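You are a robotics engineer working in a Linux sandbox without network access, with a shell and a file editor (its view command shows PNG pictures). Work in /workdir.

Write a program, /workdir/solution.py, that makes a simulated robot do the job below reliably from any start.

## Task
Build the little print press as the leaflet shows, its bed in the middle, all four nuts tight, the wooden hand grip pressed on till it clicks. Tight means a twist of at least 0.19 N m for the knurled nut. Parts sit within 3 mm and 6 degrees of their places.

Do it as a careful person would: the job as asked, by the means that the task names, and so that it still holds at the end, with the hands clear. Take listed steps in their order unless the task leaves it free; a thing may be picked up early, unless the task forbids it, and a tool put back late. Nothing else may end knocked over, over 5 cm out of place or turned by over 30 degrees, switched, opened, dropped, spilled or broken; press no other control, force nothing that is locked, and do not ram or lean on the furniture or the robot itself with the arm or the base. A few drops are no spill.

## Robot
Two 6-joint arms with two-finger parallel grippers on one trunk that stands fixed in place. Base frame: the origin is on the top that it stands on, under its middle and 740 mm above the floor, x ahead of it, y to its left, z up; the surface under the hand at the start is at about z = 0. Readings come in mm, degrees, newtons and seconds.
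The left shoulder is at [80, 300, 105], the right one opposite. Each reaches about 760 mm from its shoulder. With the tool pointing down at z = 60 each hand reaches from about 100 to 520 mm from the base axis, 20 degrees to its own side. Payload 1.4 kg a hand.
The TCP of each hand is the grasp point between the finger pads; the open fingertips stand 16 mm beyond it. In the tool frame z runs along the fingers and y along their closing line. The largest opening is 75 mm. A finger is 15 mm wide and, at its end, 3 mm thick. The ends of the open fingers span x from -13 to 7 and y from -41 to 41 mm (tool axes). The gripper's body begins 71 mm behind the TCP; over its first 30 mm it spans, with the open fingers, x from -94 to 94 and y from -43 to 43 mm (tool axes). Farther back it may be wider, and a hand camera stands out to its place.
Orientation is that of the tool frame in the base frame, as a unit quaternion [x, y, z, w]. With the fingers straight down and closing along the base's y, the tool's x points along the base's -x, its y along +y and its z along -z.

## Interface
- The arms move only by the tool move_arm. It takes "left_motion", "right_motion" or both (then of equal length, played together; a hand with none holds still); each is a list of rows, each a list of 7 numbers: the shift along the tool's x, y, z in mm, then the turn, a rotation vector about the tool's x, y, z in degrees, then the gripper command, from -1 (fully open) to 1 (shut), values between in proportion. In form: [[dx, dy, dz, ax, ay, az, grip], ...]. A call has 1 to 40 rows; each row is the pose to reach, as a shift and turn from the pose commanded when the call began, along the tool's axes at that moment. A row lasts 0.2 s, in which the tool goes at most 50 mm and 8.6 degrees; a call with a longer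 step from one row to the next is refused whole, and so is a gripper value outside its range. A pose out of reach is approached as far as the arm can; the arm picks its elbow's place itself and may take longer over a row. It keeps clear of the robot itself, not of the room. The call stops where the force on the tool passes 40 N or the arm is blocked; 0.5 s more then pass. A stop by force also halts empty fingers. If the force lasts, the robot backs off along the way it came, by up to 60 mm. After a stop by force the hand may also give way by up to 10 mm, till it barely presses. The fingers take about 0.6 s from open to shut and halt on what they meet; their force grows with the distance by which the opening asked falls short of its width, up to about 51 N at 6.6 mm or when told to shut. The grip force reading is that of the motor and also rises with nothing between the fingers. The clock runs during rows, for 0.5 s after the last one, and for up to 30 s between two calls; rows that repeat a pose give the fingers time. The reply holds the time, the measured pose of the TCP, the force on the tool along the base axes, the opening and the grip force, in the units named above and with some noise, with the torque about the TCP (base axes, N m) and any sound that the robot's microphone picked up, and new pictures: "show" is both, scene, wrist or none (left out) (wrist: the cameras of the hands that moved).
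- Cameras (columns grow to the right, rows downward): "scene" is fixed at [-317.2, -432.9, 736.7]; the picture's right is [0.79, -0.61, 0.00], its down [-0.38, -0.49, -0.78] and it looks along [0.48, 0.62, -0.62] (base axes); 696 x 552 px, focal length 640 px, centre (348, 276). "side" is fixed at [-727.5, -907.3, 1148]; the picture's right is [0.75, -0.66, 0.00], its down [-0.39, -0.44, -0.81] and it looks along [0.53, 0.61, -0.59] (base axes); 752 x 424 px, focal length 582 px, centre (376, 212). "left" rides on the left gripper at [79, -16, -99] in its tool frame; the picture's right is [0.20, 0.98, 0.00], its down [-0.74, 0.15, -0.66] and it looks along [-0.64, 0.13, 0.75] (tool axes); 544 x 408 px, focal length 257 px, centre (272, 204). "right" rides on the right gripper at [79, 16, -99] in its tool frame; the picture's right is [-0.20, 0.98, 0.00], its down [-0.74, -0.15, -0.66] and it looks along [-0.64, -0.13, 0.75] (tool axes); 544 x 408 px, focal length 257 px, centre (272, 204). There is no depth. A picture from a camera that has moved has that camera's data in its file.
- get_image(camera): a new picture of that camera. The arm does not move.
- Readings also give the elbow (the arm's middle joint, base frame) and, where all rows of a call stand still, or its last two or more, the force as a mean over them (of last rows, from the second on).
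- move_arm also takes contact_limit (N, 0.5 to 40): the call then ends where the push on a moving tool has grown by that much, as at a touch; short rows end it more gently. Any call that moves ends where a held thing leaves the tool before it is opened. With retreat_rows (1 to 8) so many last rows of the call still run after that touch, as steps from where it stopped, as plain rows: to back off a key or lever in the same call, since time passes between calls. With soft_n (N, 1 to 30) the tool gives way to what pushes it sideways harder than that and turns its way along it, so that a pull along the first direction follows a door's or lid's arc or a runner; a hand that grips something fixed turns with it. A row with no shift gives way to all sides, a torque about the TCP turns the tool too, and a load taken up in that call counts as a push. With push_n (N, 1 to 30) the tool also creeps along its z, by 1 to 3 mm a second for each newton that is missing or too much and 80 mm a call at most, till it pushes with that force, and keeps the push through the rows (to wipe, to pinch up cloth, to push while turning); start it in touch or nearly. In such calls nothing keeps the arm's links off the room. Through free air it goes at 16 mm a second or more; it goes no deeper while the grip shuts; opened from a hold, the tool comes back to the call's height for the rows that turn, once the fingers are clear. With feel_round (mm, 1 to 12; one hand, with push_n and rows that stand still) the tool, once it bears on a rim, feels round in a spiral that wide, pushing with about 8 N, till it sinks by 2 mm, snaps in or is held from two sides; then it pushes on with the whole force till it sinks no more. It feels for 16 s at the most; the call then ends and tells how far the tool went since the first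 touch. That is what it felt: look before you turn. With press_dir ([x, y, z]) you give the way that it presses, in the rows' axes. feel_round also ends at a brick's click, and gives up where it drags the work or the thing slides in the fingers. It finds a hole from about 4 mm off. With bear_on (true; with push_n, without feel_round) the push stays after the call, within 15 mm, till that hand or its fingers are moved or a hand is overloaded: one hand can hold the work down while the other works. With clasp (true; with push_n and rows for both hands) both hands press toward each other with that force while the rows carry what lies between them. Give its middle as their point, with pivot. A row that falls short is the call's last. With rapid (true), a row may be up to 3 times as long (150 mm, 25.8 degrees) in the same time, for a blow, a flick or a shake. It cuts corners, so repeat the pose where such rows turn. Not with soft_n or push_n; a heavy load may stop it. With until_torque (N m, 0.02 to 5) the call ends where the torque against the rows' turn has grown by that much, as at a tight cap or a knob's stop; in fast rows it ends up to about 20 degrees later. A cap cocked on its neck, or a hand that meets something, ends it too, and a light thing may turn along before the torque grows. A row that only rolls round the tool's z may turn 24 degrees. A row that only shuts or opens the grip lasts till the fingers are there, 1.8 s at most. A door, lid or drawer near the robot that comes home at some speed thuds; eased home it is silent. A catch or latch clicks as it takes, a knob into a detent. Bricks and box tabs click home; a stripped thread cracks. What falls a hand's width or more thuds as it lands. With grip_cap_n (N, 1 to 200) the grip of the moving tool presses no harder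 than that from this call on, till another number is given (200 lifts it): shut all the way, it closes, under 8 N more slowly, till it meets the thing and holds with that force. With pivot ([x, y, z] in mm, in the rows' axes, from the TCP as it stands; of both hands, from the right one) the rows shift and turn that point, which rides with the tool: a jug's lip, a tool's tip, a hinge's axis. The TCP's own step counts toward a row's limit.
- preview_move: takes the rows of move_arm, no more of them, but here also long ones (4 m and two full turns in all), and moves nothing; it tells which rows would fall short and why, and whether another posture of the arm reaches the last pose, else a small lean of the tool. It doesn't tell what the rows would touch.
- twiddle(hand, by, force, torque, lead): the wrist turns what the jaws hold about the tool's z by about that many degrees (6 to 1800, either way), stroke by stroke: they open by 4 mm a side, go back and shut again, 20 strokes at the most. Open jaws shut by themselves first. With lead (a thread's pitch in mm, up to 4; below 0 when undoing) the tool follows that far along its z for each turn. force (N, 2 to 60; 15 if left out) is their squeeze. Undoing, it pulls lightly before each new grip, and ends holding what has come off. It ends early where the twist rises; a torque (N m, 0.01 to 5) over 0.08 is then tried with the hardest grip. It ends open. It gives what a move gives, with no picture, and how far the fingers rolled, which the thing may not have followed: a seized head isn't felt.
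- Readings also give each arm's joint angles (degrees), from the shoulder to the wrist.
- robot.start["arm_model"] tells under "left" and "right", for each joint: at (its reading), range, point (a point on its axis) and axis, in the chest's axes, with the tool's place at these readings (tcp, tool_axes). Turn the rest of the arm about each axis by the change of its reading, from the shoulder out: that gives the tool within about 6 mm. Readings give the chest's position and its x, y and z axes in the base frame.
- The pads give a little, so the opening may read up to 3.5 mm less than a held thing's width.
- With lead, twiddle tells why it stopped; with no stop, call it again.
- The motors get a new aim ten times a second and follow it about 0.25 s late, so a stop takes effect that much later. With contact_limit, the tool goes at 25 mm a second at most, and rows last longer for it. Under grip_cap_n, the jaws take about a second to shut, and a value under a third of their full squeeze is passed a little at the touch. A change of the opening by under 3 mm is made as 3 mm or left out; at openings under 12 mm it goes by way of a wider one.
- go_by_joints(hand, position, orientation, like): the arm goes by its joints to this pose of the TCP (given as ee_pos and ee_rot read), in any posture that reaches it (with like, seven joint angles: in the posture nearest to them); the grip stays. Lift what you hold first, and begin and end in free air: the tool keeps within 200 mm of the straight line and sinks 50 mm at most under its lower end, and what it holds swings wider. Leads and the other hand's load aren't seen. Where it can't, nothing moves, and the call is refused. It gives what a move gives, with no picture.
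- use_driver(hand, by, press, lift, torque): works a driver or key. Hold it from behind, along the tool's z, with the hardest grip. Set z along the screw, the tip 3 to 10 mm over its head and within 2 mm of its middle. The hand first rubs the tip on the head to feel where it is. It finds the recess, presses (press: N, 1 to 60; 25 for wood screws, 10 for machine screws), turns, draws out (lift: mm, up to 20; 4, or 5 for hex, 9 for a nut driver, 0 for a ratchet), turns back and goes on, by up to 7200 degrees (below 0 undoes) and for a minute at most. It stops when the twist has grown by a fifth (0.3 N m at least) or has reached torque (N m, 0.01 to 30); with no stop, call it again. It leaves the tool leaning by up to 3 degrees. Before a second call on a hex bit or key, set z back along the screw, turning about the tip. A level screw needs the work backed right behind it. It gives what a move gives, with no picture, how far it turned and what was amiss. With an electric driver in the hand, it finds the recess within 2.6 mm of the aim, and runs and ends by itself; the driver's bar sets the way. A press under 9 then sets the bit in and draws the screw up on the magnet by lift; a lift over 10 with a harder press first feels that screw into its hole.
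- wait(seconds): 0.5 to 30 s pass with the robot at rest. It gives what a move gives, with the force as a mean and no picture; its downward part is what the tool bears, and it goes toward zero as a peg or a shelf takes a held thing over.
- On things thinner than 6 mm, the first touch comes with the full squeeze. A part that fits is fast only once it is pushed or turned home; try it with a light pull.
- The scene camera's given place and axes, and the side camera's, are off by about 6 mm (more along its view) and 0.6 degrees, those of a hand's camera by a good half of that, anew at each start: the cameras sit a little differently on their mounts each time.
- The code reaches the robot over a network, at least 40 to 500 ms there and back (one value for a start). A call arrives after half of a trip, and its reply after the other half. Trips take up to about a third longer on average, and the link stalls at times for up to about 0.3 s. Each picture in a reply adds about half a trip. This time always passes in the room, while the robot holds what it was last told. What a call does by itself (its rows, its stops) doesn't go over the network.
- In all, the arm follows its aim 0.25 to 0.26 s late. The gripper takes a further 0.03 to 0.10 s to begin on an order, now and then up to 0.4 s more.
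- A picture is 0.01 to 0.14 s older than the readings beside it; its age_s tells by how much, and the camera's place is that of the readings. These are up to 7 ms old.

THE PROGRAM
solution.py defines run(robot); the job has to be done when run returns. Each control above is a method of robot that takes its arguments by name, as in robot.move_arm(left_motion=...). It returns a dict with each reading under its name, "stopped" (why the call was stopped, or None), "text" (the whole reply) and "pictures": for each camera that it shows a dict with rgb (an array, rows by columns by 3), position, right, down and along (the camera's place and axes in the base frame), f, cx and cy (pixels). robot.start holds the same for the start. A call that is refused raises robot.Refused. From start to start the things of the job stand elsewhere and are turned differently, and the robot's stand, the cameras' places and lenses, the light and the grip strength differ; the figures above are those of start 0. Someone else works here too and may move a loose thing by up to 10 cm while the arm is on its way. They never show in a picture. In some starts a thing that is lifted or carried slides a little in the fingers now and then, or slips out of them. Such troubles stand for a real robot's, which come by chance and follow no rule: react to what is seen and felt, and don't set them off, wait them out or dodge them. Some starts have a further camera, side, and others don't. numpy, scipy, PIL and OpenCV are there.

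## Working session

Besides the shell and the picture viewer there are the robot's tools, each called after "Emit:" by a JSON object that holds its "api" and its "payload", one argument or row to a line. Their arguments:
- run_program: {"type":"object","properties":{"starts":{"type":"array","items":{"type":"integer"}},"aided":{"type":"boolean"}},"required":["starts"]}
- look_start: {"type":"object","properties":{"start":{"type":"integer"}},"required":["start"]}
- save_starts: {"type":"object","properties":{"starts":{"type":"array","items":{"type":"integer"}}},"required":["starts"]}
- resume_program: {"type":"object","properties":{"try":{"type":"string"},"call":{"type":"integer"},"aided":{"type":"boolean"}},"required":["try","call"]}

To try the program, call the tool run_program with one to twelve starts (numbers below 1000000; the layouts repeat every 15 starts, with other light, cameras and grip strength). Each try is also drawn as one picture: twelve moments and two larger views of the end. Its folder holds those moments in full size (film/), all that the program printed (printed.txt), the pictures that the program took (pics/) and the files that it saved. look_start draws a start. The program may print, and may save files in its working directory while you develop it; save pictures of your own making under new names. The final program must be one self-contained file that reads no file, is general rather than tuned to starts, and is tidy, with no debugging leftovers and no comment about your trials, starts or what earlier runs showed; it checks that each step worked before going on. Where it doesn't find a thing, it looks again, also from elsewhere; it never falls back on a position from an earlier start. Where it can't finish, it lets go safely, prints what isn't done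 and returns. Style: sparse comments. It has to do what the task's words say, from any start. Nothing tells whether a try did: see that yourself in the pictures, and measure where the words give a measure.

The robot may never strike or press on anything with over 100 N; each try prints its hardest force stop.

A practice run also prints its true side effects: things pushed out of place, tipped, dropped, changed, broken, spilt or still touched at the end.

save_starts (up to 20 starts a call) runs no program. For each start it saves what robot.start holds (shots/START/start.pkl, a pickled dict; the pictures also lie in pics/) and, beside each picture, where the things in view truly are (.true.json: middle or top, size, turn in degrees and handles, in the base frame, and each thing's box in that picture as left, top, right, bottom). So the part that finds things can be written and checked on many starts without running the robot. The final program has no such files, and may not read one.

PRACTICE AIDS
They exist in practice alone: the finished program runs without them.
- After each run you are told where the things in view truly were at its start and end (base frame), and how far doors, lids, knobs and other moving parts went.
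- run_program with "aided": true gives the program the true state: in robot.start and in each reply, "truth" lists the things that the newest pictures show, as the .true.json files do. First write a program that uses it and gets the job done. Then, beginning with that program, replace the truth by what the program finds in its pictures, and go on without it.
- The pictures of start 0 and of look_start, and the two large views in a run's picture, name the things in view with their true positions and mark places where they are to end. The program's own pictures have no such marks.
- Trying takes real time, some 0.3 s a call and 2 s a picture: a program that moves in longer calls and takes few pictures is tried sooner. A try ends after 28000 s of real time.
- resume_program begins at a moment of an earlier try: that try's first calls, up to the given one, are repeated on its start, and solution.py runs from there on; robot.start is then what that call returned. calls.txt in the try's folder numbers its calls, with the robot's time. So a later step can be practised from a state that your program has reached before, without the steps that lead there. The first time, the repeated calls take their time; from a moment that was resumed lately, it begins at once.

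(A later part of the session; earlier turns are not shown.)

```bash
cd /workdir; cat src/e_arm.py src/f_scene.py
```

```text
# ---------------------------------------------------------------- moving an arm

class Trouble(Exception):
    """A step did not work out."""


# What is unknown of an arm: joint offsets, give under weight, passing errors (degrees), the camera's seat.
ARM_DOUBT = np.r_[np.full(6, 2.2), 0.2, 0.25, 0.8, 0.8, np.full(6, 0.25), 2, 2, 4, np.radians([0.22, 0.22, 0.22])]
PASSING = slice(10, 16)


class Arm:
    """One arm. Poses are true ones unless called read: the errors between them are learnt from pictures."""

    def __init__(self, robot, side, errors):
        self.robot, self.side, self.errors = robot, side, errors
        self.sign = 1 if side == "left" else -1
        self.foot = np.add(robot.start["chest position"], (60, 300 * self.sign, 0))
        self.take(robot.start)
        self.sent, self.opening, self.load, self.last_seen = self.read, OPEN, None, self.read_q
        self.seat = inv(self.read) @ View(robot.start["pictures"][side]).camera

    def take(self, reply):
        def reading(name):
            return reply[f"{self.side}_{name}"]
        self.read = pose(Rotation.from_quat(reading("ee_rot")).as_matrix(), reading("ee_pos"))
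        self.read_q, self.gap = joints(self.foot, self.read), reading("finger_gap")
        self.force, self.moment = np.array(reading("force")), np.array(reading("moment"))

    def error_terms(self, q):
        return np.c_[np.eye(6), np.eye(6)[:, 1:5] * gravity_load(frames(self.foot, q)), np.eye(6)]

    @property
    def q(self):
        return self.read_q + self.error_terms(self.read_q) @ self.errors[:16]

    @property
    def at(self):
        return frames(self.foot, self.q)[-1]

    @property
    def mount(self):
        return self.seat @ exp6(self.errors[16:])

    def leeway(self, tools):
        return leeway(self.foot, joints(self.foot, tools) - (self.q - self.read_q))

    def as_read(self, q):
        read = q
        for _ in range(2):
            read = q - self.error_terms(read) @ self.errors[:16]
        return frames(self.foot, read)[-1]

    def hand(self, gap=None):
        balls = hand_balls(self.sign, self.gap if gap is None else gap)
        return np.vstack([balls, placed(self.load.local, self.load.kind.hull)]) if self.load else balls

    def body(self, q):
        """The arm as an obstacle for the other one."""
        chain, shape = frames(self.foot, q), Shape()
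        hand = np.vstack([housing_balls(self.sign), [(-42, 0, -65, 68), (-8, 28, -15, 36), (-8, -28, -15, 36)]])
        upper = placed(chain[1], np.array([(0, 0, 65, 42), (0, 0, 130, 38)]))
        for *centre, radius in np.vstack([upper, link_balls(chain), placed(chain[-1], hand)]):
            shape.solid(centre, (radius,) * 3, 2)
        return shape

    def play(self, reads, mm=45.0, degrees=8.0, free=True, **options):
        """Go through these read poses. Tells whether the arm got to the end without a stop."""
        path = []
        for read in reads:
            path += between(path[-1] if path else self.sent, read, mm, degrees)
        while path:
            chunk, path = path[:40], path[40:]
            moves = [log6(inv(self.sent) @ read) for read in chunk]
            rows = [np.r_[x[:3], np.degrees(x[3:]), 1 - 2 * self.opening / OPEN].tolist() for x in moves]
            reply = self.robot.move_arm(**{f"{self.side}_motion": rows}, **options)
            self.take(reply)
            if reply["stopped"] or "out of reach" in reply["text"]:
                note("  stop", self.side, reply["stopped"], self.force, [t for t in reply["text"].split("\n") if "reach" in t])  #D
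                self.sent = self.read
                return False
            self.sent = chunk[-1]
        if free:
            # Part of what the arm fell short by will last: allow for it in the next move.
            short = log6(inv(self.sent) @ self.read)
            self.sent = self.sent @ exp6(short * np.repeat((np.clip(np.linalg.norm(short[:3]) / 3, 0.45, 0.9), 0.45), 3))
        return True

    def line(self, tool, mm=12.0, degrees=4.0, **options):
        steps = between(self.at, tool, 25, 10)
        return self.play([self.as_read(joints(self.foot, step)) for step in steps], mm, degrees, **options)

    def follow(self, stops, pace=1.0):
        """Go through these joint angles, easing in and out of each."""
        reads = []
        for a, b in zip(stops, stops[1:]):
            if np.any(a != b):
                mm, degrees = apart(frames(self.foot, a)[-1], frames(self.foot, b)[-1])
                n = int(max(mm / 27, degrees / 5.5, np.abs(b - a).max() / 6) / pace) + 2
                reads += [self.as_read(a + (b - a) * (3 - 2 * t) * t * t) for t in np.arange(1, n + 1) / n]
        return self.play(reads)

    def settle(self, tool, tolerance, way=UP, points=((0, 0, 16),), tries=5):
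        """Nudge the arm till these points of the tool lie true, above all across the given way."""
        for _ in range(tries + 1):
            off = carry(self.at, points) - carry(tool, points)
            miss = np.linalg.norm(off - 0.6 * np.outer(off @ way, way), axis=1).max()
            if miss < tolerance or _ == tries:
                return miss
            self.line(tool)

    def fingers(self, opening, **options):
        self.opening = opening
        self.play([self.sent] * 2, free=False, **options)

    def rest(self):
        self.take(self.robot.wait(seconds=0.5))

    def picture(self):
        self.rest()
        view = View(self.robot.get_image(camera=self.side)["pictures"][self.side])
        view.camera = self.at @ self.mount
        return view

    def mask(self, view):
        """Rule out the hand's own parts in its picture."""
        back = inv(self.mount)
        for side in (1, -1):
            for pair in zip(FINGER, FINGER[1:]):
                view.cover(carry(back, [(x, side * (self.gap / 2 + y), z) for z, front, rear, thick in pair
                                        for x in (front, rear) for y in (0, thick + 1)]), 3)
        view.cover(carry(back, [(x, y, z) for x in (10, -93) for y in (-52, 52) for z in (-61, -90)]), 4)


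# ---------------------------------------------------------------- knowing where things are

class Thing:
    """A thing on the table (no parent), on the base or in a hand; local is its pose there."""

    def __init__(self, kind, local):
        self.kind, self.local, self.parent = kind, local, None
        self.sure, self.done = True, False

    @property
    def at(self):
        return self.parent.at @ self.local if self.parent else self.local


def leaflet_pose(x, y, yaw):
    return flat(x, y, 0, yaw) @ turn(1, 30)


class Leaflet:
    """Finds the standing leaflet by letting every picture vote for its outline."""

    def __init__(self):
        places = itertools.product(range(390, 620, 10), range(-330, 331, 15), range(-24, 25, 4))
        self.poses = np.array([leaflet_pose(*place) for place in places], np.float32)
        self.votes = np.zeros(len(self.poses))
        rim = [((0, y, z), (0, 0, way)) for y in np.linspace(-190, 190, 9) for z, way in ((0, 1), (301, -1))]
        rim += [((0, side * 210, z), (0, -side, 0)) for z in np.linspace(25, 270, 6) for side in (1, -1)]
        self.points = np.float32([[np.add(p, np.multiply(way, side * d)) for p, way in rim for d in (7, 16)] for side in (1, -1)])

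    def vote(self, view, free):
        seen = np.float32(inv(view.camera)) @ self.poses
        paint = np.where(free, view.paint("paper"), np.nan).astype(np.float32)
        inside, outside = (cv2.remap(paint, np.float32(view.project(p @ seen[:, :3, :3].transpose(0, 2, 1) + seen[:, None, :3, 3])),
                                     None, cv2.INTER_NEAREST, borderValue=np.nan) for p in self.points)
        self.votes += np.nansum(inside - outside, 1)

    def obstacles(self):
        return [(LEAFLET, self.poses[self.votes.argmax()].astype(float))] if self.votes.max() > 12 else []


class Scene:
    """The things found so far, and one Kalman filter for the errors of both arms and the base's pose."""

    def __init__(self, robot):
        self.robot = robot
        self.state = np.zeros(2 * len(ARM_DOUBT) + 6)
        self.doubt = np.diag(np.r_[ARM_DOUBT, ARM_DOUBT, np.zeros(6)] ** 2)
        self.slots = {side: np.arange(len(ARM_DOUBT)) + i * len(ARM_DOUBT) for i, side in enumerate(("left", "right"))}
        self.arms = [Arm(robot, side, self.state[slot[0]:slot[-1] + 1]) for side, slot in self.slots.items()]
        self.things, self.base, self.leaflet = [], None, Leaflet()
        self.trunk, self.stands = (trunk_shape([arm.foot for arm in self.arms]), np.eye(4)), {}

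    def other(self, arm):
        return self.arms[arm is self.arms[0]]

    def of(self, kind):
        return [thing for thing in self.things if thing.kind is kind]

    def missing(self):
        return [kind for kind in (BASE,) + PARTS if sum(thing.sure for thing in self.of(kind)) < kind.count]

    def room(self, arm, skip=(), parked=False):
        other = self.other(arm)
        obstacles = [(thing.kind.shape, thing.at) for thing in self.things if thing not in skip and thing is not arm.load]
        obstacles += [(kind.stand, at) for kind, at in self.stands.items()] + [self.trunk]
        obstacles += self.leaflet.obstacles() + [(other.body(park_joints(other) if parked else other.q), np.eye(4))]
        # Beyond the things the table may end at a wall.
        return Room(arm, obstacles, max([415] + [thing.at[1, 3] + 125 for thing in self.things if thing.parent is None]))

    def cover(self, view, shape, at, margin):
        for centre, half in zip(shape.centres, shape.halves):
            view.cover(carry(inv(view.camera) @ at, centre + half * np.array(list(itertools.product((1, -1), repeat=3)))), margin)

    def glance(self, picture):
        """Use a fixed camera's picture to find the leaflet."""
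        view = View(picture)
        for arm in self.arms:
            self.cover(view, arm.body(arm.q), np.eye(4), 1)
        self.leaflet.vote(view, view.free > 0)

    def calibrate(self, arm):
        """Find the camera's true seat from the outline of the open fingers."""
        fingers, view = Thing(FINGERS, np.eye(4)), arm.picture()
        fingers.parent = arm
        note_view(view, arm)  #D
        return self.measure(arm, view, fingers, spread(0.12, 0.1), 0.62)

    def look(self, arm):
        view = arm.picture()
        keep = np.exp(-np.linalg.norm(arm.read_q - arm.last_seen) / 30 - 0.01)
        passing = self.slots[arm.side][PASSING]
        self.state[passing] *= keep
        self.doubt[passing] *= keep
        self.doubt[:, passing] *= keep
        self.doubt[passing, passing] += (1 - keep ** 2) * ARM_DOUBT[PASSING] ** 2
        arm.last_seen = arm.read_q
        view.camera = arm.at @ arm.mount
        arm.mask(view)
        self.cover(view, self.other(arm).body(self.other(arm).q), np.eye(4), 1)
        note_view(view, arm)  #D
        return view

    def slopes(self, arm, view, thing, at):
        """How the filter's state moves a thing in the picture, in the thing's own axes."""
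        slopes, slot = np.zeros((6, len(self.state))), self.slots[arm.side]
        from_camera = -adjoint(inv(at) @ view.camera)
        slopes[:, slot[16:]] = from_camera
        if thing is None or thing.parent is not arm:
            tool_slopes = jacobian(frames(arm.foot, arm.q)) @ arm.error_terms(arm.read_q)
            slopes[:, slot[:16]] = from_camera @ adjoint(inv(arm.mount)) @ tool_slopes
        if thing and self.base in (thing, thing.parent):
            slopes[:, -6:] = adjoint(inv(at) @ self.base.at)
        return slopes

    def occluders(self, view, thing):
        back = inv(view.camera)
        near = [t for t in self.things if t is not thing and t.sure and (thing is None or apart(t.at, thing.at)[0] < 200)]
        return [(t.kind.shape, back @ t.at) for t in near]

    def learn(self, arm, view, thing, fit, own):
        """Share out what a fit tells between the filter and the thing, whose own doubt is given."""
        ray, size = inv(fit.seen)[:3, 3], thing.kind.size
        far = np.linalg.norm(ray)
        slopes = self.slopes(arm, view, thing, thing.at)
        noise = np.linalg.inv(fit.info + np.linalg.inv(spread(300, 300))) + spread(far / 1300, far / size / 8)
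        noise[:3, :3] += np.outer(ray, ray) * (0.25 * far / view.f / size + 0.008 * thing.kind.rolls) ** 2
        surprise = log6(inv(thing.at) @ view.camera @ fit.seen)
        weights = np.linalg.inv(slopes @ self.doubt @ slopes.T + own + noise)
        strain = surprise @ weights @ surprise
        note("   learn", thing.kind.name, "d", surprise[:3], np.degrees(surprise[3:]), "strain %.1f" % strain)  #D
        if strain > 60:
            return False
        gain = self.doubt @ slopes.T @ weights
        self.state += gain @ surprise
        self.doubt -= gain @ slopes @ self.doubt
        self.doubt = (self.doubt + self.doubt.T) / 2
        thing.local = thing.local @ exp6(own @ weights @ surprise)
        if self.base:
            self.base.local = self.base.local @ exp6(self.state[-6:])
            self.state[-6:] = 0
        view.camera = arm.at @ arm.mount
        return True

    def floor(self, at):
        """The height of what a thing would lie on there."""
        below = [(kind.stand, place) for kind, place in self.stands.items()] + [(BASE.shape, t.at) for t in self.of(BASE) if t.sure]
        tops = [shape.centres[0, 2] + shape.halves[0, 2] for shape, place in below
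                if np.all(np.abs((inv(place) @ at)[:2, 3] - shape.centres[0, :2]) < shape.halves[0, :2])]
        return max(tops, default=0.0)

    def rests(self, view, kind, at):
        """Poses on the line of sight through this one at which the thing would be borne."""
        floor, eye = 0.0 if kind is BASE else self.floor(at), view.camera[:3, 3]
        levels = [floor + kind.height_over_floor(at)]
        if kind.perch and at[2, 2] > 0.9 and (floor > 0 or kind.home not in self.stands):
            levels.append(kind.perch)
        return [shift(*((at[:3, 3] - eye) * (level - at[2, 3]) / (at[2, 3] - eye[2]))) @ at for level in levels]

    def measure(self, arm, view, thing, own, least=0.55):
        """Fit a thing where it is expected. Tells whether it was there."""
        loose = thing.parent is None and thing is not self.base
        if thing is self.base:
            self.doubt[-6:, -6:] += own
            own = np.zeros((6, 6))
        slopes = self.slopes(arm, view, thing, thing.at)
        doubt = slopes @ self.doubt @ slopes.T + own + spread(0.4, 0.4)
        fits = [Fit(view, thing.kind.shape, inv(view.camera) @ at, doubt, self.occluders(view, thing))
                for at in (self.rests(view, thing.kind, thing.at) if loose else [thing.at])]
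        fit = max(fits, key=Fit.merit)
        note_fit("measure", thing.kind, fit)  #D
        if fit.quality < least or (loose and fit.colour < 0.15):
            return False
        if loose:
            thing.local = view.camera @ fit.guess
        return self.learn(arm, view, thing, fit, own)

    def in_view(self, view, thing):
        seen = inv(view.camera) @ thing.at
        if not 0 < seen[2, 3] < np.linalg.norm(seen[:3, 3]) < 250 + 2 * thing.kind.size:
            return False
        return Outline(view, thing.kind.shape, seen, self.occluders(view, thing)).share > (0.5 if thing is self.base else 0.8)

    def scan(self, arm, view, things):
        """Check these loose things if the picture shows them, then search it for what is missing."""
        for thing in sorted(things, key=lambda t: -t.kind.size):
            if thing.parent is None and self.in_view(view, thing):
                thing.sure = self.measure(arm, view, thing, lying_doubt(thing.kind, 2.5, 3))
        for kind in self.missing():
            self.search(arm, view, kind)

    def search(self, arm, view, kind):
        free = view.free.copy()
        for shape, at in [(t.kind.shape, t.at) for t in self.things if t.sure] + self.leaflet.obstacles() + [self.trunk]:
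            self.cover(view, shape, at, 1)
        mask, view.free = np.uint8(view.paint(kind.shape.colour) > 0.45) * view.free, free
        mask = cv2.morphologyEx(mask, cv2.MORPH_OPEN, np.ones((2, 2)))
        mask = cv2.morphologyEx(mask, cv2.MORPH_CLOSE, np.ones((13, 13) if kind is BASE else (3, 3)))
        count, labels, stats, _ = cv2.connectedComponentsWithStats(mask)
        for label in 1 + np.argsort(-stats[1:, cv2.CC_STAT_AREA])[:12]:
            if stats[label, cv2.CC_STAT_AREA] > 40 and kind in self.missing():
                fits = [self.fit_anew(arm, view, kind, at) for guess in guesses(view, kind, np.argwhere(labels == label)[:, ::-1])
                        for at in self.rests(view, kind, guess)]
                fit = max(fits, key=Fit.merit, default=None)
                if fit and fit.quality > 0.66 and fit.colour > 0.3 and fit.share > (0.5 if kind is BASE else 0.75):
                    self.adopt(arm, view, kind, fit)

    def fit_anew(self, arm, view, kind, at):
        slopes, ray = self.slopes(arm, view, None, at), (inv(at) @ view.camera)[:3, 3]
        doubt, errors = spread(2 + kind.size / 25, (1, 1, 7)), slopes @ self.doubt @ slopes.T
        doubt[3:, 3:] += errors[3:, 3:]
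        doubt[:3, :3] += np.outer(ray, ray) * (errors[2, 2] / ray[2] ** 2 + 0.01 ** 2)
        fit = Fit(view, kind.shape, inv(view.camera) @ at, doubt, self.occluders(view, None))
        note_fit("anew", kind, fit)  #D
        return fit

    def adopt(self, arm, view, kind, fit):
        """Take a new find for a thing that had gone astray, or else for one not seen before."""
        at = view.camera @ fit.seen
        thing = Thing(kind, flat(*at[:2, 3], (view.camera @ fit.guess)[2, 3], heading(at)))
        if any(t.sure and t.kind.shape.distance(carry(inv(t.at) @ thing.at, kind.core)).min() < -4 for t in self.things):
            return
        own = lying_doubt(kind, 30, 20)
        if kind is BASE:
            old, self.base = self.base, thing
            self.doubt[-6:], self.doubt[:, -6:] = 0, 0
            self.doubt[-6:, -6:], own = own, np.zeros((6, 6))
        if not self.learn(arm, view, thing, fit, own):
            self.base = old if kind is BASE else self.base
            return
        astray = min((t for t in self.of(kind) if not t.sure), key=lambda t: apart(t.at, thing.at)[0], default=None)
        if astray:
            astray.local, astray.parent, astray.sure = thing.local, None, True
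            self.base = astray if kind is BASE else self.base
        else:
            self.things.append(thing)
        if kind.stand and kind not in self.stands and abs(thing.at[2, 3] - kind.perch) < 3:
            self.stands[kind] = flat(*thing.at[:2, 3], 0, heading(thing.at))
        note("found", kind.name, thing.at[:3, 3], heading(thing.at), "again" if astray else "")  #D


def lying_doubt(kind, mm, degrees):
    return spread((mm, mm, 0.8 if kind.perch else 0.2), (0.2, 0.2, degrees))


def held_doubt(thing, mm):
    """A held thing can slide and turn between the pads, but hardly out of their plane."""
    pads = adjoint(inv(thing.local) @ shift(z=8))
    return pads @ spread((mm, 0.25, mm), (0.5, 1.3 * mm, 0.5)) @ pads.T


def guesses(view, kind, pixels):
    """Poses at which a thing of this kind would make a patch like this one."""
    level, patch = kind.perch or kind.height_over_floor(np.eye(4)), np.cov(pixels.T) + 0.3 * np.eye(2)
    middle = view.on_level(pixels.mean(0), level + kind.core[:, 2].mean())
    if np.linalg.norm(middle - view.camera[:3, 3]) > 300 + 2 * kind.size:
        return []
    options = []
    for yaw in (0,) if kind is NUT else range(0, 180, 6):
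        at = flat(*middle[:2], level, yaw)
        model = np.cov(view.project(carry(inv(view.camera) @ at, kind.core)).T)
        ratios = np.log(np.linalg.eigvals(np.linalg.solve(model, patch)).real)
        options.append((np.hypot(ratios.mean(), 1.5 * np.ptp(ratios)), yaw, at))
    options.sort(key=lambda option: option[0])
    best = options[:1]
    if kind in (BASE, WHEEL):
        for option in options:
            if all(abs(wrap(option[1] - yaw, 180)) > 20 for _, yaw, _ in best) and len(best) < (6 if kind is BASE else 2):
                best.append(option)
    flips = (0, 180) if kind in (BRASS, WHEEL) else (0,)
    return [at @ turn(2, flip) for _, _, at in best for flip in flips] if best[0][0] < 1.6 else []


def park_joints(arm):
    return np.array([8.0 * arm.sign, -25, 12, 78, 0, 0])
```

```bash
cd /workdir; cat src/g_plan.py src/h_job.py
```

```text
# ---------------------------------------------------------------- choosing grips and views

STANDOFF, LIFT, PLAY = 70.0, 36.0, 7.0


def way_in(kind, seat):
    """The direction (base axes) from which a part comes to its seat, and from how far."""
    if kind is WHEEL:
        return seat[:3, 0], kind.entry + 22
    return UP, POST_TOP + 17 - seat[2, 3] - kind.shape.bounds()[0][2]


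class Reach:
    """The ways in which an arm can hold a part at one place; moves are the steps to and from it."""

    def __init__(self, arm, kind, at, room, moves, opening, grips):
        self.margin, grips = (0.3, grips) if grips else (1.3, [grip for _, grip in kind.grips])
        self.arm, self.kind, self.at, self.room, self.hand = arm, kind, at, room, hand_balls(arm.sign, opening)
        tools = at @ np.array([m for m, _ in kind.turns]) @ np.array(grips)[:, None]
        self.paths = np.stack([before @ tools @ after for before, after in moves], 2)
        spare = arm.leeway(self.paths).min(2)
        self.costs = np.where(spare > 2.3 * self.margin, np.maximum(0, 12 - spare) / 5 + [cost for _, cost in kind.turns], np.inf)
        self.bounds, self.checked = self.costs.min(1), {}

    def cost(self, g, t):
        if (g, t) not in self.checked:
            least = np.inf if np.isfinite(self.costs[g, t]) else 0
            for q in joints(self.arm.foot, self.paths[g, t]):
                if least > self.margin:
                    least = min(least, self.room.clearance(q, self.hand))
            self.checked[g, t] = self.costs[g, t] + max(0, 6 - least) / 2.5 if least > self.margin else np.inf
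        return self.checked[g, t]

    def possible(self):
        return any(np.isfinite(self.best(g)[0]) for g in np.flatnonzero(np.isfinite(self.bounds)))

    def best(self, g):
        """The cost of grip g here, and the part's turn that goes with it."""
        best = np.inf, None
        for t in np.argsort(self.costs[g]):
            if self.costs[g, t] < best[0] and self.cost(g, t) < best[0]:
                best = self.cost(g, t), self.kind.turns[t][0]
        self.bounds[g] = best[0]
        return best


def on_table(arm, kind, at, room, grips=None):
    same = np.eye(4)
    moves = [(same, shift(z=-d)) for d in (0, 18, 42, STANDOFF)] + [(shift(z=d), same) for d in (LIFT / 2, LIFT)]
    return Reach(arm, kind, at, room, moves, min(OPEN, kind.width + 2 * PLAY), grips)


def on_press(arm, kind, base, seat, room, grips=None):
    way, rise = way_in(kind, seat)
    moves = [(shift(*(base.at[:3, :3] @ way * d)), np.eye(4)) for d in np.linspace(0, rise, int(rise / 22) + 2)]
    reach = Reach(arm, kind, base.at @ seat, room, moves, kind.width + 7, grips)
    reach.seat = seat
    return reach


Move = collections.namedtuple("Move", "cost grip source take goal put")


def best_move(pairs, limit=np.inf):
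    """The cheapest way from a source to a goal, among these pairs of reaches."""
    best = None
    options = [(kind_cost + a.bounds[g] + b.bounds[g], i, g) for i, (a, b) in enumerate(pairs)
               for g, (kind_cost, _) in enumerate(a.kind.grips)]
    for bound, i, g in sorted(options):
        if bound >= limit:
            break
        (source, goal), (cost, grip) = pairs[i], pairs[i][0].kind.grips[g]
        put_cost, put = goal.best(g)
        if cost + put_cost + source.bounds[g] < limit:
            take_cost, take = source.best(g)
            if cost + put_cost + take_cost < limit:
                limit = cost + put_cost + take_cost
                best = Move(limit, grip, source, take, goal, put)
    return best


def free_places(scene, thing):
    """Poses on bare table, the roomiest ones near the middle first."""
    kind, room = thing.kind, scene.room(scene.arms[0], [thing], parked=True)
    middle = np.array([260, np.clip((scene.base.at[1, 3] + thing.at[1, 3]) / 4, -120, 120)])
    spots = sorted(itertools.product(range(100, 460, 30), range(-420, 421, 30)), key=lambda p: np.linalg.norm(p - middle))
    for x, y in spots:
        for yaw in (0,) if kind is NUT else RNG.permutation(np.arange(0, 360, 30))[:5]:
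            at = flat(x, y, kind.height_over_floor(np.eye(4)), yaw)
            if room.gap_to(placed(at, kind.hull[::3])) > 18 and room.gap_to(np.array([(x, y, 10, 20.0)])) > 10:
                yield at


def plan(scene, things, seats):
    """The next move for one of these things: to a seat if possible, else to a place that leads on to one."""
    kind = things[0].kind
    goals = {arm: [on_press(arm, kind, scene.base, seat, scene.room(arm, things, parked=True)) for seat in seats]
             for arm in scene.arms}
    rooms = {(arm, thing): scene.room(arm, [thing], parked=True) for arm in scene.arms for thing in things}
    sources = {key: on_table(key[0], kind, key[1].at, room) for key, room in rooms.items()}
    for (arm, thing), source in sources.items():
        source.thing = thing
    best = best_move([(source, goal) for source in sources.values() for goal in goals[source.arm]])
    limit = best.cost - 3 if best else np.inf
    givers = {key for key, source in sources.items() if source.possible()}
    takers = {arm: [goal for goal in goals[arm] if goal.possible()] for arm in scene.arms}
    for thing in things:
        arms = [arm for arm in scene.arms if (arm, thing) in givers]
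        for count, at in enumerate(free_places(scene, thing) if arms and any(takers.values()) else ()):
            if limit < 1.5 or count > (30 if best else 120):
                break
            there = [on_table(arm, kind, at, rooms[arm, thing]) for arm in scene.arms if arm in arms or takers[arm]]
            onward = best_move([(reach, goal) for reach in there for goal in takers[reach.arm]], limit)
            first = onward and best_move([(sources[r.arm, thing], r) for r in there if r.arm in arms], limit - onward.cost)
            if first:
                best, limit = first, first.cost + onward.cost - 0.3
    return best


class Survey:
    """Chooses postures that show the parts of the table that have not been seen lately."""

    def __init__(self, scene):
        self.scene = scene
        cells = np.array([(x, y, 8.0) for x in range(-90, 640, 30) for y in range(-750, 840, 30)])
        reach = np.min([np.linalg.norm((cells - arm.foot)[:, :2], axis=1) for arm in scene.arms], 0)
        self.cells = cells[(reach > 70) & (reach < 560) & (np.hypot(cells[:, 0], cells[:, 1]) > 75)]
        self.wanted, self.postures = np.ones(len(self.cells)), {}
        for arm in scene.arms:
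            qs = RNG.uniform((-85, -40, -25, 40, -40, -105), (85, 20, 60, 82, 40, 105), (2500, 6))
            tools = np.array([frames(arm.foot, q)[-1] for q in qs])
            keep = (tools[:, 2, 3] > 165) & (tools[:, 2, 3] < 290) & (tools[:, 2, 2] < -0.75)
            self.postures[arm] = qs[keep], tools[keep]

    @staticmethod
    def shown(cameras, points, far):
        """Whether points lie in the clear upper part of a hand camera's picture."""
        p = (points - cameras[..., None, :3, 3]) @ cameras[..., :3, :3]
        depth = np.maximum(p[..., 2], 1)
        return (np.abs(p[..., 0]) < 0.85 * depth) & (p[..., 1] > -0.62 * depth) & (p[..., 1] < -0.2 * depth) \
            & (np.linalg.norm(p, axis=-1) < far)

    def views(self, points, weights, far, arms):
        """Postures that show these points, the best first."""
        options = []
        for arm in arms:
            qs, tools = self.postures[arm]
            gains = self.shown(tools @ arm.mount, points, far) @ weights
            scores = gains * RNG.uniform(0.9, 1, len(qs)) / (1 + np.abs(qs - arm.q).max(1) / 400)
            options += [(scores[i], arm, qs[i]) for i in np.argsort(-scores)[:150] if gains[i] > 0]
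        rooms = {arm: self.scene.room(arm, parked=True) for arm in arms}
        for _, arm, q in sorted(options, key=lambda option: -option[0]):
            if rooms[arm].clearance(q, arm.hand(OPEN)) > 18:
                yield arm, q

    def next_view(self):
        things = self.scene.things
        known = np.array([t.at[:3, 3] for t in things if t.sure] or [(280, 0, 0)])
        weights = np.exp(-(np.linalg.norm(self.cells - np.median(known, 0), axis=1) / 480) ** 2)
        for thing in things:
            if not thing.sure:
                weights += 8 * np.exp(-(np.linalg.norm(self.cells - thing.at[:3, 3], axis=1) / 110) ** 2)
        for shape, at in self.scene.leaflet.obstacles():
            weights *= shape.distance(carry(inv(at), self.cells)) > 0
        return next(self.views(self.cells, weights * self.wanted, 350, self.scene.arms), None)

    def mark(self, view):
        shown = self.shown(view.camera, self.cells, 360)
        clear = view.shows(carry(inv(view.camera), self.cells))
        self.wanted[shown] *= np.where(clear[shown], 0.12, 0.5)


# ---------------------------------------------------------------- the job

class Job:
    def __init__(self, robot):
        self.robot, self.scene = robot, Scene(robot)
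        self.survey = Survey(self.scene)
        self.seats = {kind: list(kind.seats) for kind in PARTS}

    # -- getting about

    def travel(self, arm, goal):
        """Take the arm to these joint angles on a clear way, with the other arm parked."""
        other = self.scene.other(arm)
        if np.abs(other.q - park_joints(other)).max() > 8:
            self.drive(other, park_joints(other))
        self.drive(arm, goal)

    def drive(self, arm, goal):
        for _ in range(3):
            stops = self.scene.room(arm).route(arm.q, goal, arm.hand(max(arm.gap, arm.opening)))
            if stops is None:
                raise Trouble("no clear way for the arm")
            if arm.follow(stops):
                return
            self.check_hold(arm)
            arm.line(shift(z=15) @ arm.at)
        raise Trouble("the arm was stopped on its way")

    def check_hold(self, arm):
        if arm.load and not -5 < arm.gap - arm.load.kind.width < 4:
            thing, arm.load = arm.load, None
            thing.local, thing.parent, thing.sure = flat(*thing.at[:2, 3], thing.kind.height_over_floor(np.eye(4)), heading(thing.at)), None, False
            self.survey.wanted[:] = 1
            raise Trouble(f"the {thing.kind.name} is not in the hand")

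    def start(self):
        for name, picture in self.robot.start["pictures"].items():
            if name not in ("left", "right"):
                self.scene.glance(picture)
        for arm in self.scene.arms:
            if not self.scene.calibrate(arm):
                arm.follow([arm.q, park_joints(arm)])
                self.scene.calibrate(arm)
            if np.abs(arm.q - park_joints(arm)).max() > 8:
                arm.follow([arm.q, park_joints(arm)])
        self.explore(lambda: not self.scene.missing(), 16)

    def explore(self, enough, limit):
        scene = self.scene
        for _ in range(limit):
            choice = None if enough() else self.survey.next_view()
            if choice is None:
                break
            arm, q = choice
            arm.opening = OPEN
            self.travel(arm, q)
            view = scene.look(arm)
            scene.leaflet.vote(view, view.free > 0)
            scene.scan(arm, view, scene.things)
            self.survey.mark(view)

    # -- picking and placing

    def pick(self, move):
        """Take the thing as planned. Tells False where it has to be planned anew."""
        scene, arm, thing, kind = self.scene, move.source.arm, move.source.thing, move.source.kind
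        planned = thing.at
        arm.opening = OPEN
        self.travel(arm, joints(arm.foot, planned @ move.take @ move.grip @ shift(z=-STANDOFF)))
        view = scene.look(arm)
        thing.sure = scene.measure(arm, view, thing, lying_doubt(kind, 4, 4))
        scene.scan(arm, view, [t for t in scene.things if t is not thing and apart(t.at, planned)[0] < 110 + t.kind.size / 2])
        if not thing.sure or apart(thing.at, planned)[0] > 15:
            self.survey.wanted[:] = 1
            return False
        reach = on_table(arm, kind, thing.at, scene.room(arm, [thing]), [move.grip])
        turns = [apart(thing.at @ m, planned @ move.take)[1] for m, _ in kind.turns]
        if min(turns) > 15 or not np.isfinite(reach.cost(0, np.argmin(turns))):
            return False
        thing.local = thing.local @ kind.turns[np.argmin(turns)][0]
        tool = thing.at @ move.grip
        arm.opening = min(OPEN, kind.width + 2 * PLAY)
        arm.line(tool @ shift(z=-30))
        arm.settle(tool @ shift(z=-30), 1.5, tool[:3, 2], tries=2)
        if not arm.line(tool, 8, contact_limit=8):
            short = -(inv(tool) @ arm.at)[2, 3]
            if short > 7:
                arm.line(tool @ shift(z=-STANDOFF))
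                raise Trouble(f"the fingers met something on the way to the {kind.name}")
            tool = tool @ shift(z=-short - 1.5)
        arm.settle(tool, 0.8, tool[:3, 0], tries=2)
        arm.fingers(0)
        note("grip", kind.name, "gap", arm.gap, "off", log6(inv(tool) @ arm.at)[:3])  #D
        if not -5 < arm.gap - kind.width < 4:
            arm.fingers(min(OPEN, kind.width + 2 * PLAY))
            arm.line(tool @ shift(z=-STANDOFF))
            raise Trouble(f"the fingers missed the {kind.name}")
        held = inv(arm.at) @ thing.at
        thing.local, thing.parent, arm.load = shift(held[0, 3], 0, held[2, 3]) @ pose(move.grip[:3, :3].T), arm, thing
        arm.line(shift(z=LIFT) @ arm.at, 8)
        self.check_hold(arm)
        return True

    def sight(self, arm, base=True):
        """Measure the held thing, and the base with it."""
        scene, thing = self.scene, arm.load
        view = scene.look(arm)
        self.check_hold(arm)
        if base and not any(scene.measure(arm, view, scene.base, lying_doubt(BASE, *d), 0.45) for d in ((0.3, 0.15), (8, 4))):
            raise Trouble("the base is not where it was")
        if not any(scene.measure(arm, view, thing, held_doubt(thing, mm)) for mm in (2, 7)):
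            raise Trouble(f"the {thing.kind.name} cannot be made out in the hand")

    def let_go(self, arm, parent):
        thing, arm.load = arm.load, None
        thing.local, thing.parent = inv(parent.at) @ thing.at if parent else thing.at, parent
        arm.fingers(min(OPEN, thing.kind.width + 7))
        return thing

    def put_down(self, arm, at):
        thing = arm.load
        self.travel(arm, joints(arm.foot, shift(z=LIFT) @ at @ inv(thing.local)))
        self.sight(arm, base=False)
        tool = at @ inv(thing.local)
        arm.line(shift(z=8) @ tool)
        arm.settle(shift(z=8) @ tool, 2, tries=1)
        arm.line(shift(z=-4) @ tool, 2, contact_limit=4, free=False)
        self.let_go(arm, None)
        thing.local = flat(*thing.at[:2, 3], at[2, 3], heading(thing.at))
        arm.fingers(min(OPEN, thing.kind.width + 2 * PLAY))
        arm.line(arm.at @ shift(z=-STANDOFF))

    def offset(self, thing, seat):
        """How far a part's ends are from their places at most, as last seen."""
        ends = [(side * thing.kind.span, 0, 0) for side in (1, -1)]
        return np.abs(carry(inv(self.scene.base.at @ seat) @ thing.at, ends) - ends).max(0)

    def insert(self, arm, seat, goal=0.0):
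        """Bring the held part onto its guides and along them, till it is that far from its seat."""
        base, thing, kind = self.scene.base, arm.load, arm.load.kind
        way, rise = way_in(kind, seat)

        def tool(distance, nudge=np.eye(4)):
            return base.at @ shift(*(way * distance)) @ seat @ nudge @ inv(thing.local)

        def distance():
            return (inv(base.at) @ thing.at - seat)[:3, 3] @ way

        self.travel(arm, joints(arm.foot, tool(rise)))
        self.sight(arm)
        if not np.isfinite(on_press(arm, kind, base, seat, self.scene.room(arm), [inv(thing.local)]).cost(0, 0)):
            note("grip no longer fits", thing.local[:3, 3])  #D
        if rise > kind.entry + 25:
            arm.settle(tool(rise), 2, tries=2)
        for attempt in range(24):
            u, v, yaw = RNG.uniform(-1, 1, 3) * min(2.2, 0.35 * attempt)
            nudge = shift(0, u, v) if kind is WHEEL else flat(u, 0.8 * v, 0, yaw)
            arm.line(tool(kind.entry + 5), 8)
            self.sight(arm)
            ends = carry(thing.local, [(side * kind.span, 0, 0) for side in (1, -1)])
            miss = arm.settle(tool(kind.entry + 2.5, nudge), 0.65, base.at[:3, :3] @ way, ends)
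            first = max(goal - 1.5, kind.entry - 7)
            arm.line(tool(first, nudge), 2, contact_limit=5, free=False)
            note("peck", kind.name, "miss", miss, "dist", distance(), "aim", first, arm.force)  #D
            self.check_hold(arm)
            if distance() < first + 3:
                for _ in range(3):
                    if distance() > goal + 8:
                        arm.line(tool(goal + 5), 5, contact_limit=8, free=False)
                if goal - 0.5 < distance() < goal + 8:
                    arm.line(tool(goal - 1.5), 2, contact_limit=4, free=False)
                self.sight(arm)
                note("down", kind.name, distance(), self.offset(thing, seat), arm.force)  #D
                # A part that is well within its guides slides the last bit by itself.
                if np.all(self.offset(thing, shift(*(way * goal)) @ seat) < (2.5, 2.5, np.clip(kind.entry / 2.5, 2.2, 8))):
                    return
        raise Trouble(f"the {kind.name} does not go onto its guides")

    def seat(self, arm, seat):
        scene, kind = self.scene, arm.load.kind
        self.insert(arm, seat)
        thing = self.let_go(arm, scene.base)
        thing.local = seat
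        arm.line(shift(z=way_in(kind, seat)[1]) @ arm.at, 10)
        self.inspect(arm, thing, seat)

    def inspect(self, arm, thing, seat):
        scene = self.scene
        arm.fingers(OPEN)
        view = scene.look(arm)
        scene.measure(arm, view, scene.base, lying_doubt(BASE, 0.5, 0.3), 0.45)
        found = scene.measure(arm, view, thing, spread(1.5, 1))
        note("inspect", thing.kind.name, found, log6(inv(seat) @ thing.local)[:3], np.degrees(log6(inv(seat) @ thing.local)[3:]))  #D
        thing.local = seat

    def fit_one(self, kind):
        scene = self.scene

        def loose():
            return [thing for thing in scene.of(kind) if thing.sure and not thing.done]

        self.explore(lambda: loose() and scene.base and scene.base.sure, 14)
        if not loose() or not scene.base:
            raise Trouble(f"no {kind.name if scene.base else BASE.name} found")
        move = plan(scene, loose(), self.seats[kind])
        if move is None:
            raise Trouble(f"no way to take the {kind.name} to its place")
        arm, thing = move.source.arm, move.source.thing
        note("PLAN", kind.name, arm.side, "cost", move.cost, "from", thing.at[:3, 3], "to", move.goal.at[:3, 3], "grip", move.grip[:3, 3], np.degrees(np.arccos(-move.grip[2, 2])) * np.sign(-move.grip[2, 0]), hasattr(move.goal, "seat"))  #D
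        if not self.pick(move):
            return
        if not hasattr(move.goal, "seat"):
            return self.put_down(arm, move.goal.at @ move.put)
        self.seat(arm, move.goal.seat @ move.put)
        thing.done = True
        self.seats[kind] = [seat for seat in self.seats[kind] if seat is not move.goal.seat]

    def build(self, kinds=PARTS):
        for kind in kinds:
            for attempt in range(6 + 5 * kind.count):
                if sum(thing.done for thing in self.scene.of(kind)) == kind.count:
                    break
                note_state(self)  #D
                try:
                    self.fit_one(kind)
                except Trouble as trouble:
                    note("TROUBLE", trouble)  #D
                    if any(arm.load for arm in self.scene.arms) or "no way" in str(trouble):
                        raise
            else:
                raise Trouble(f"the {kind.name} could not be fitted")
```

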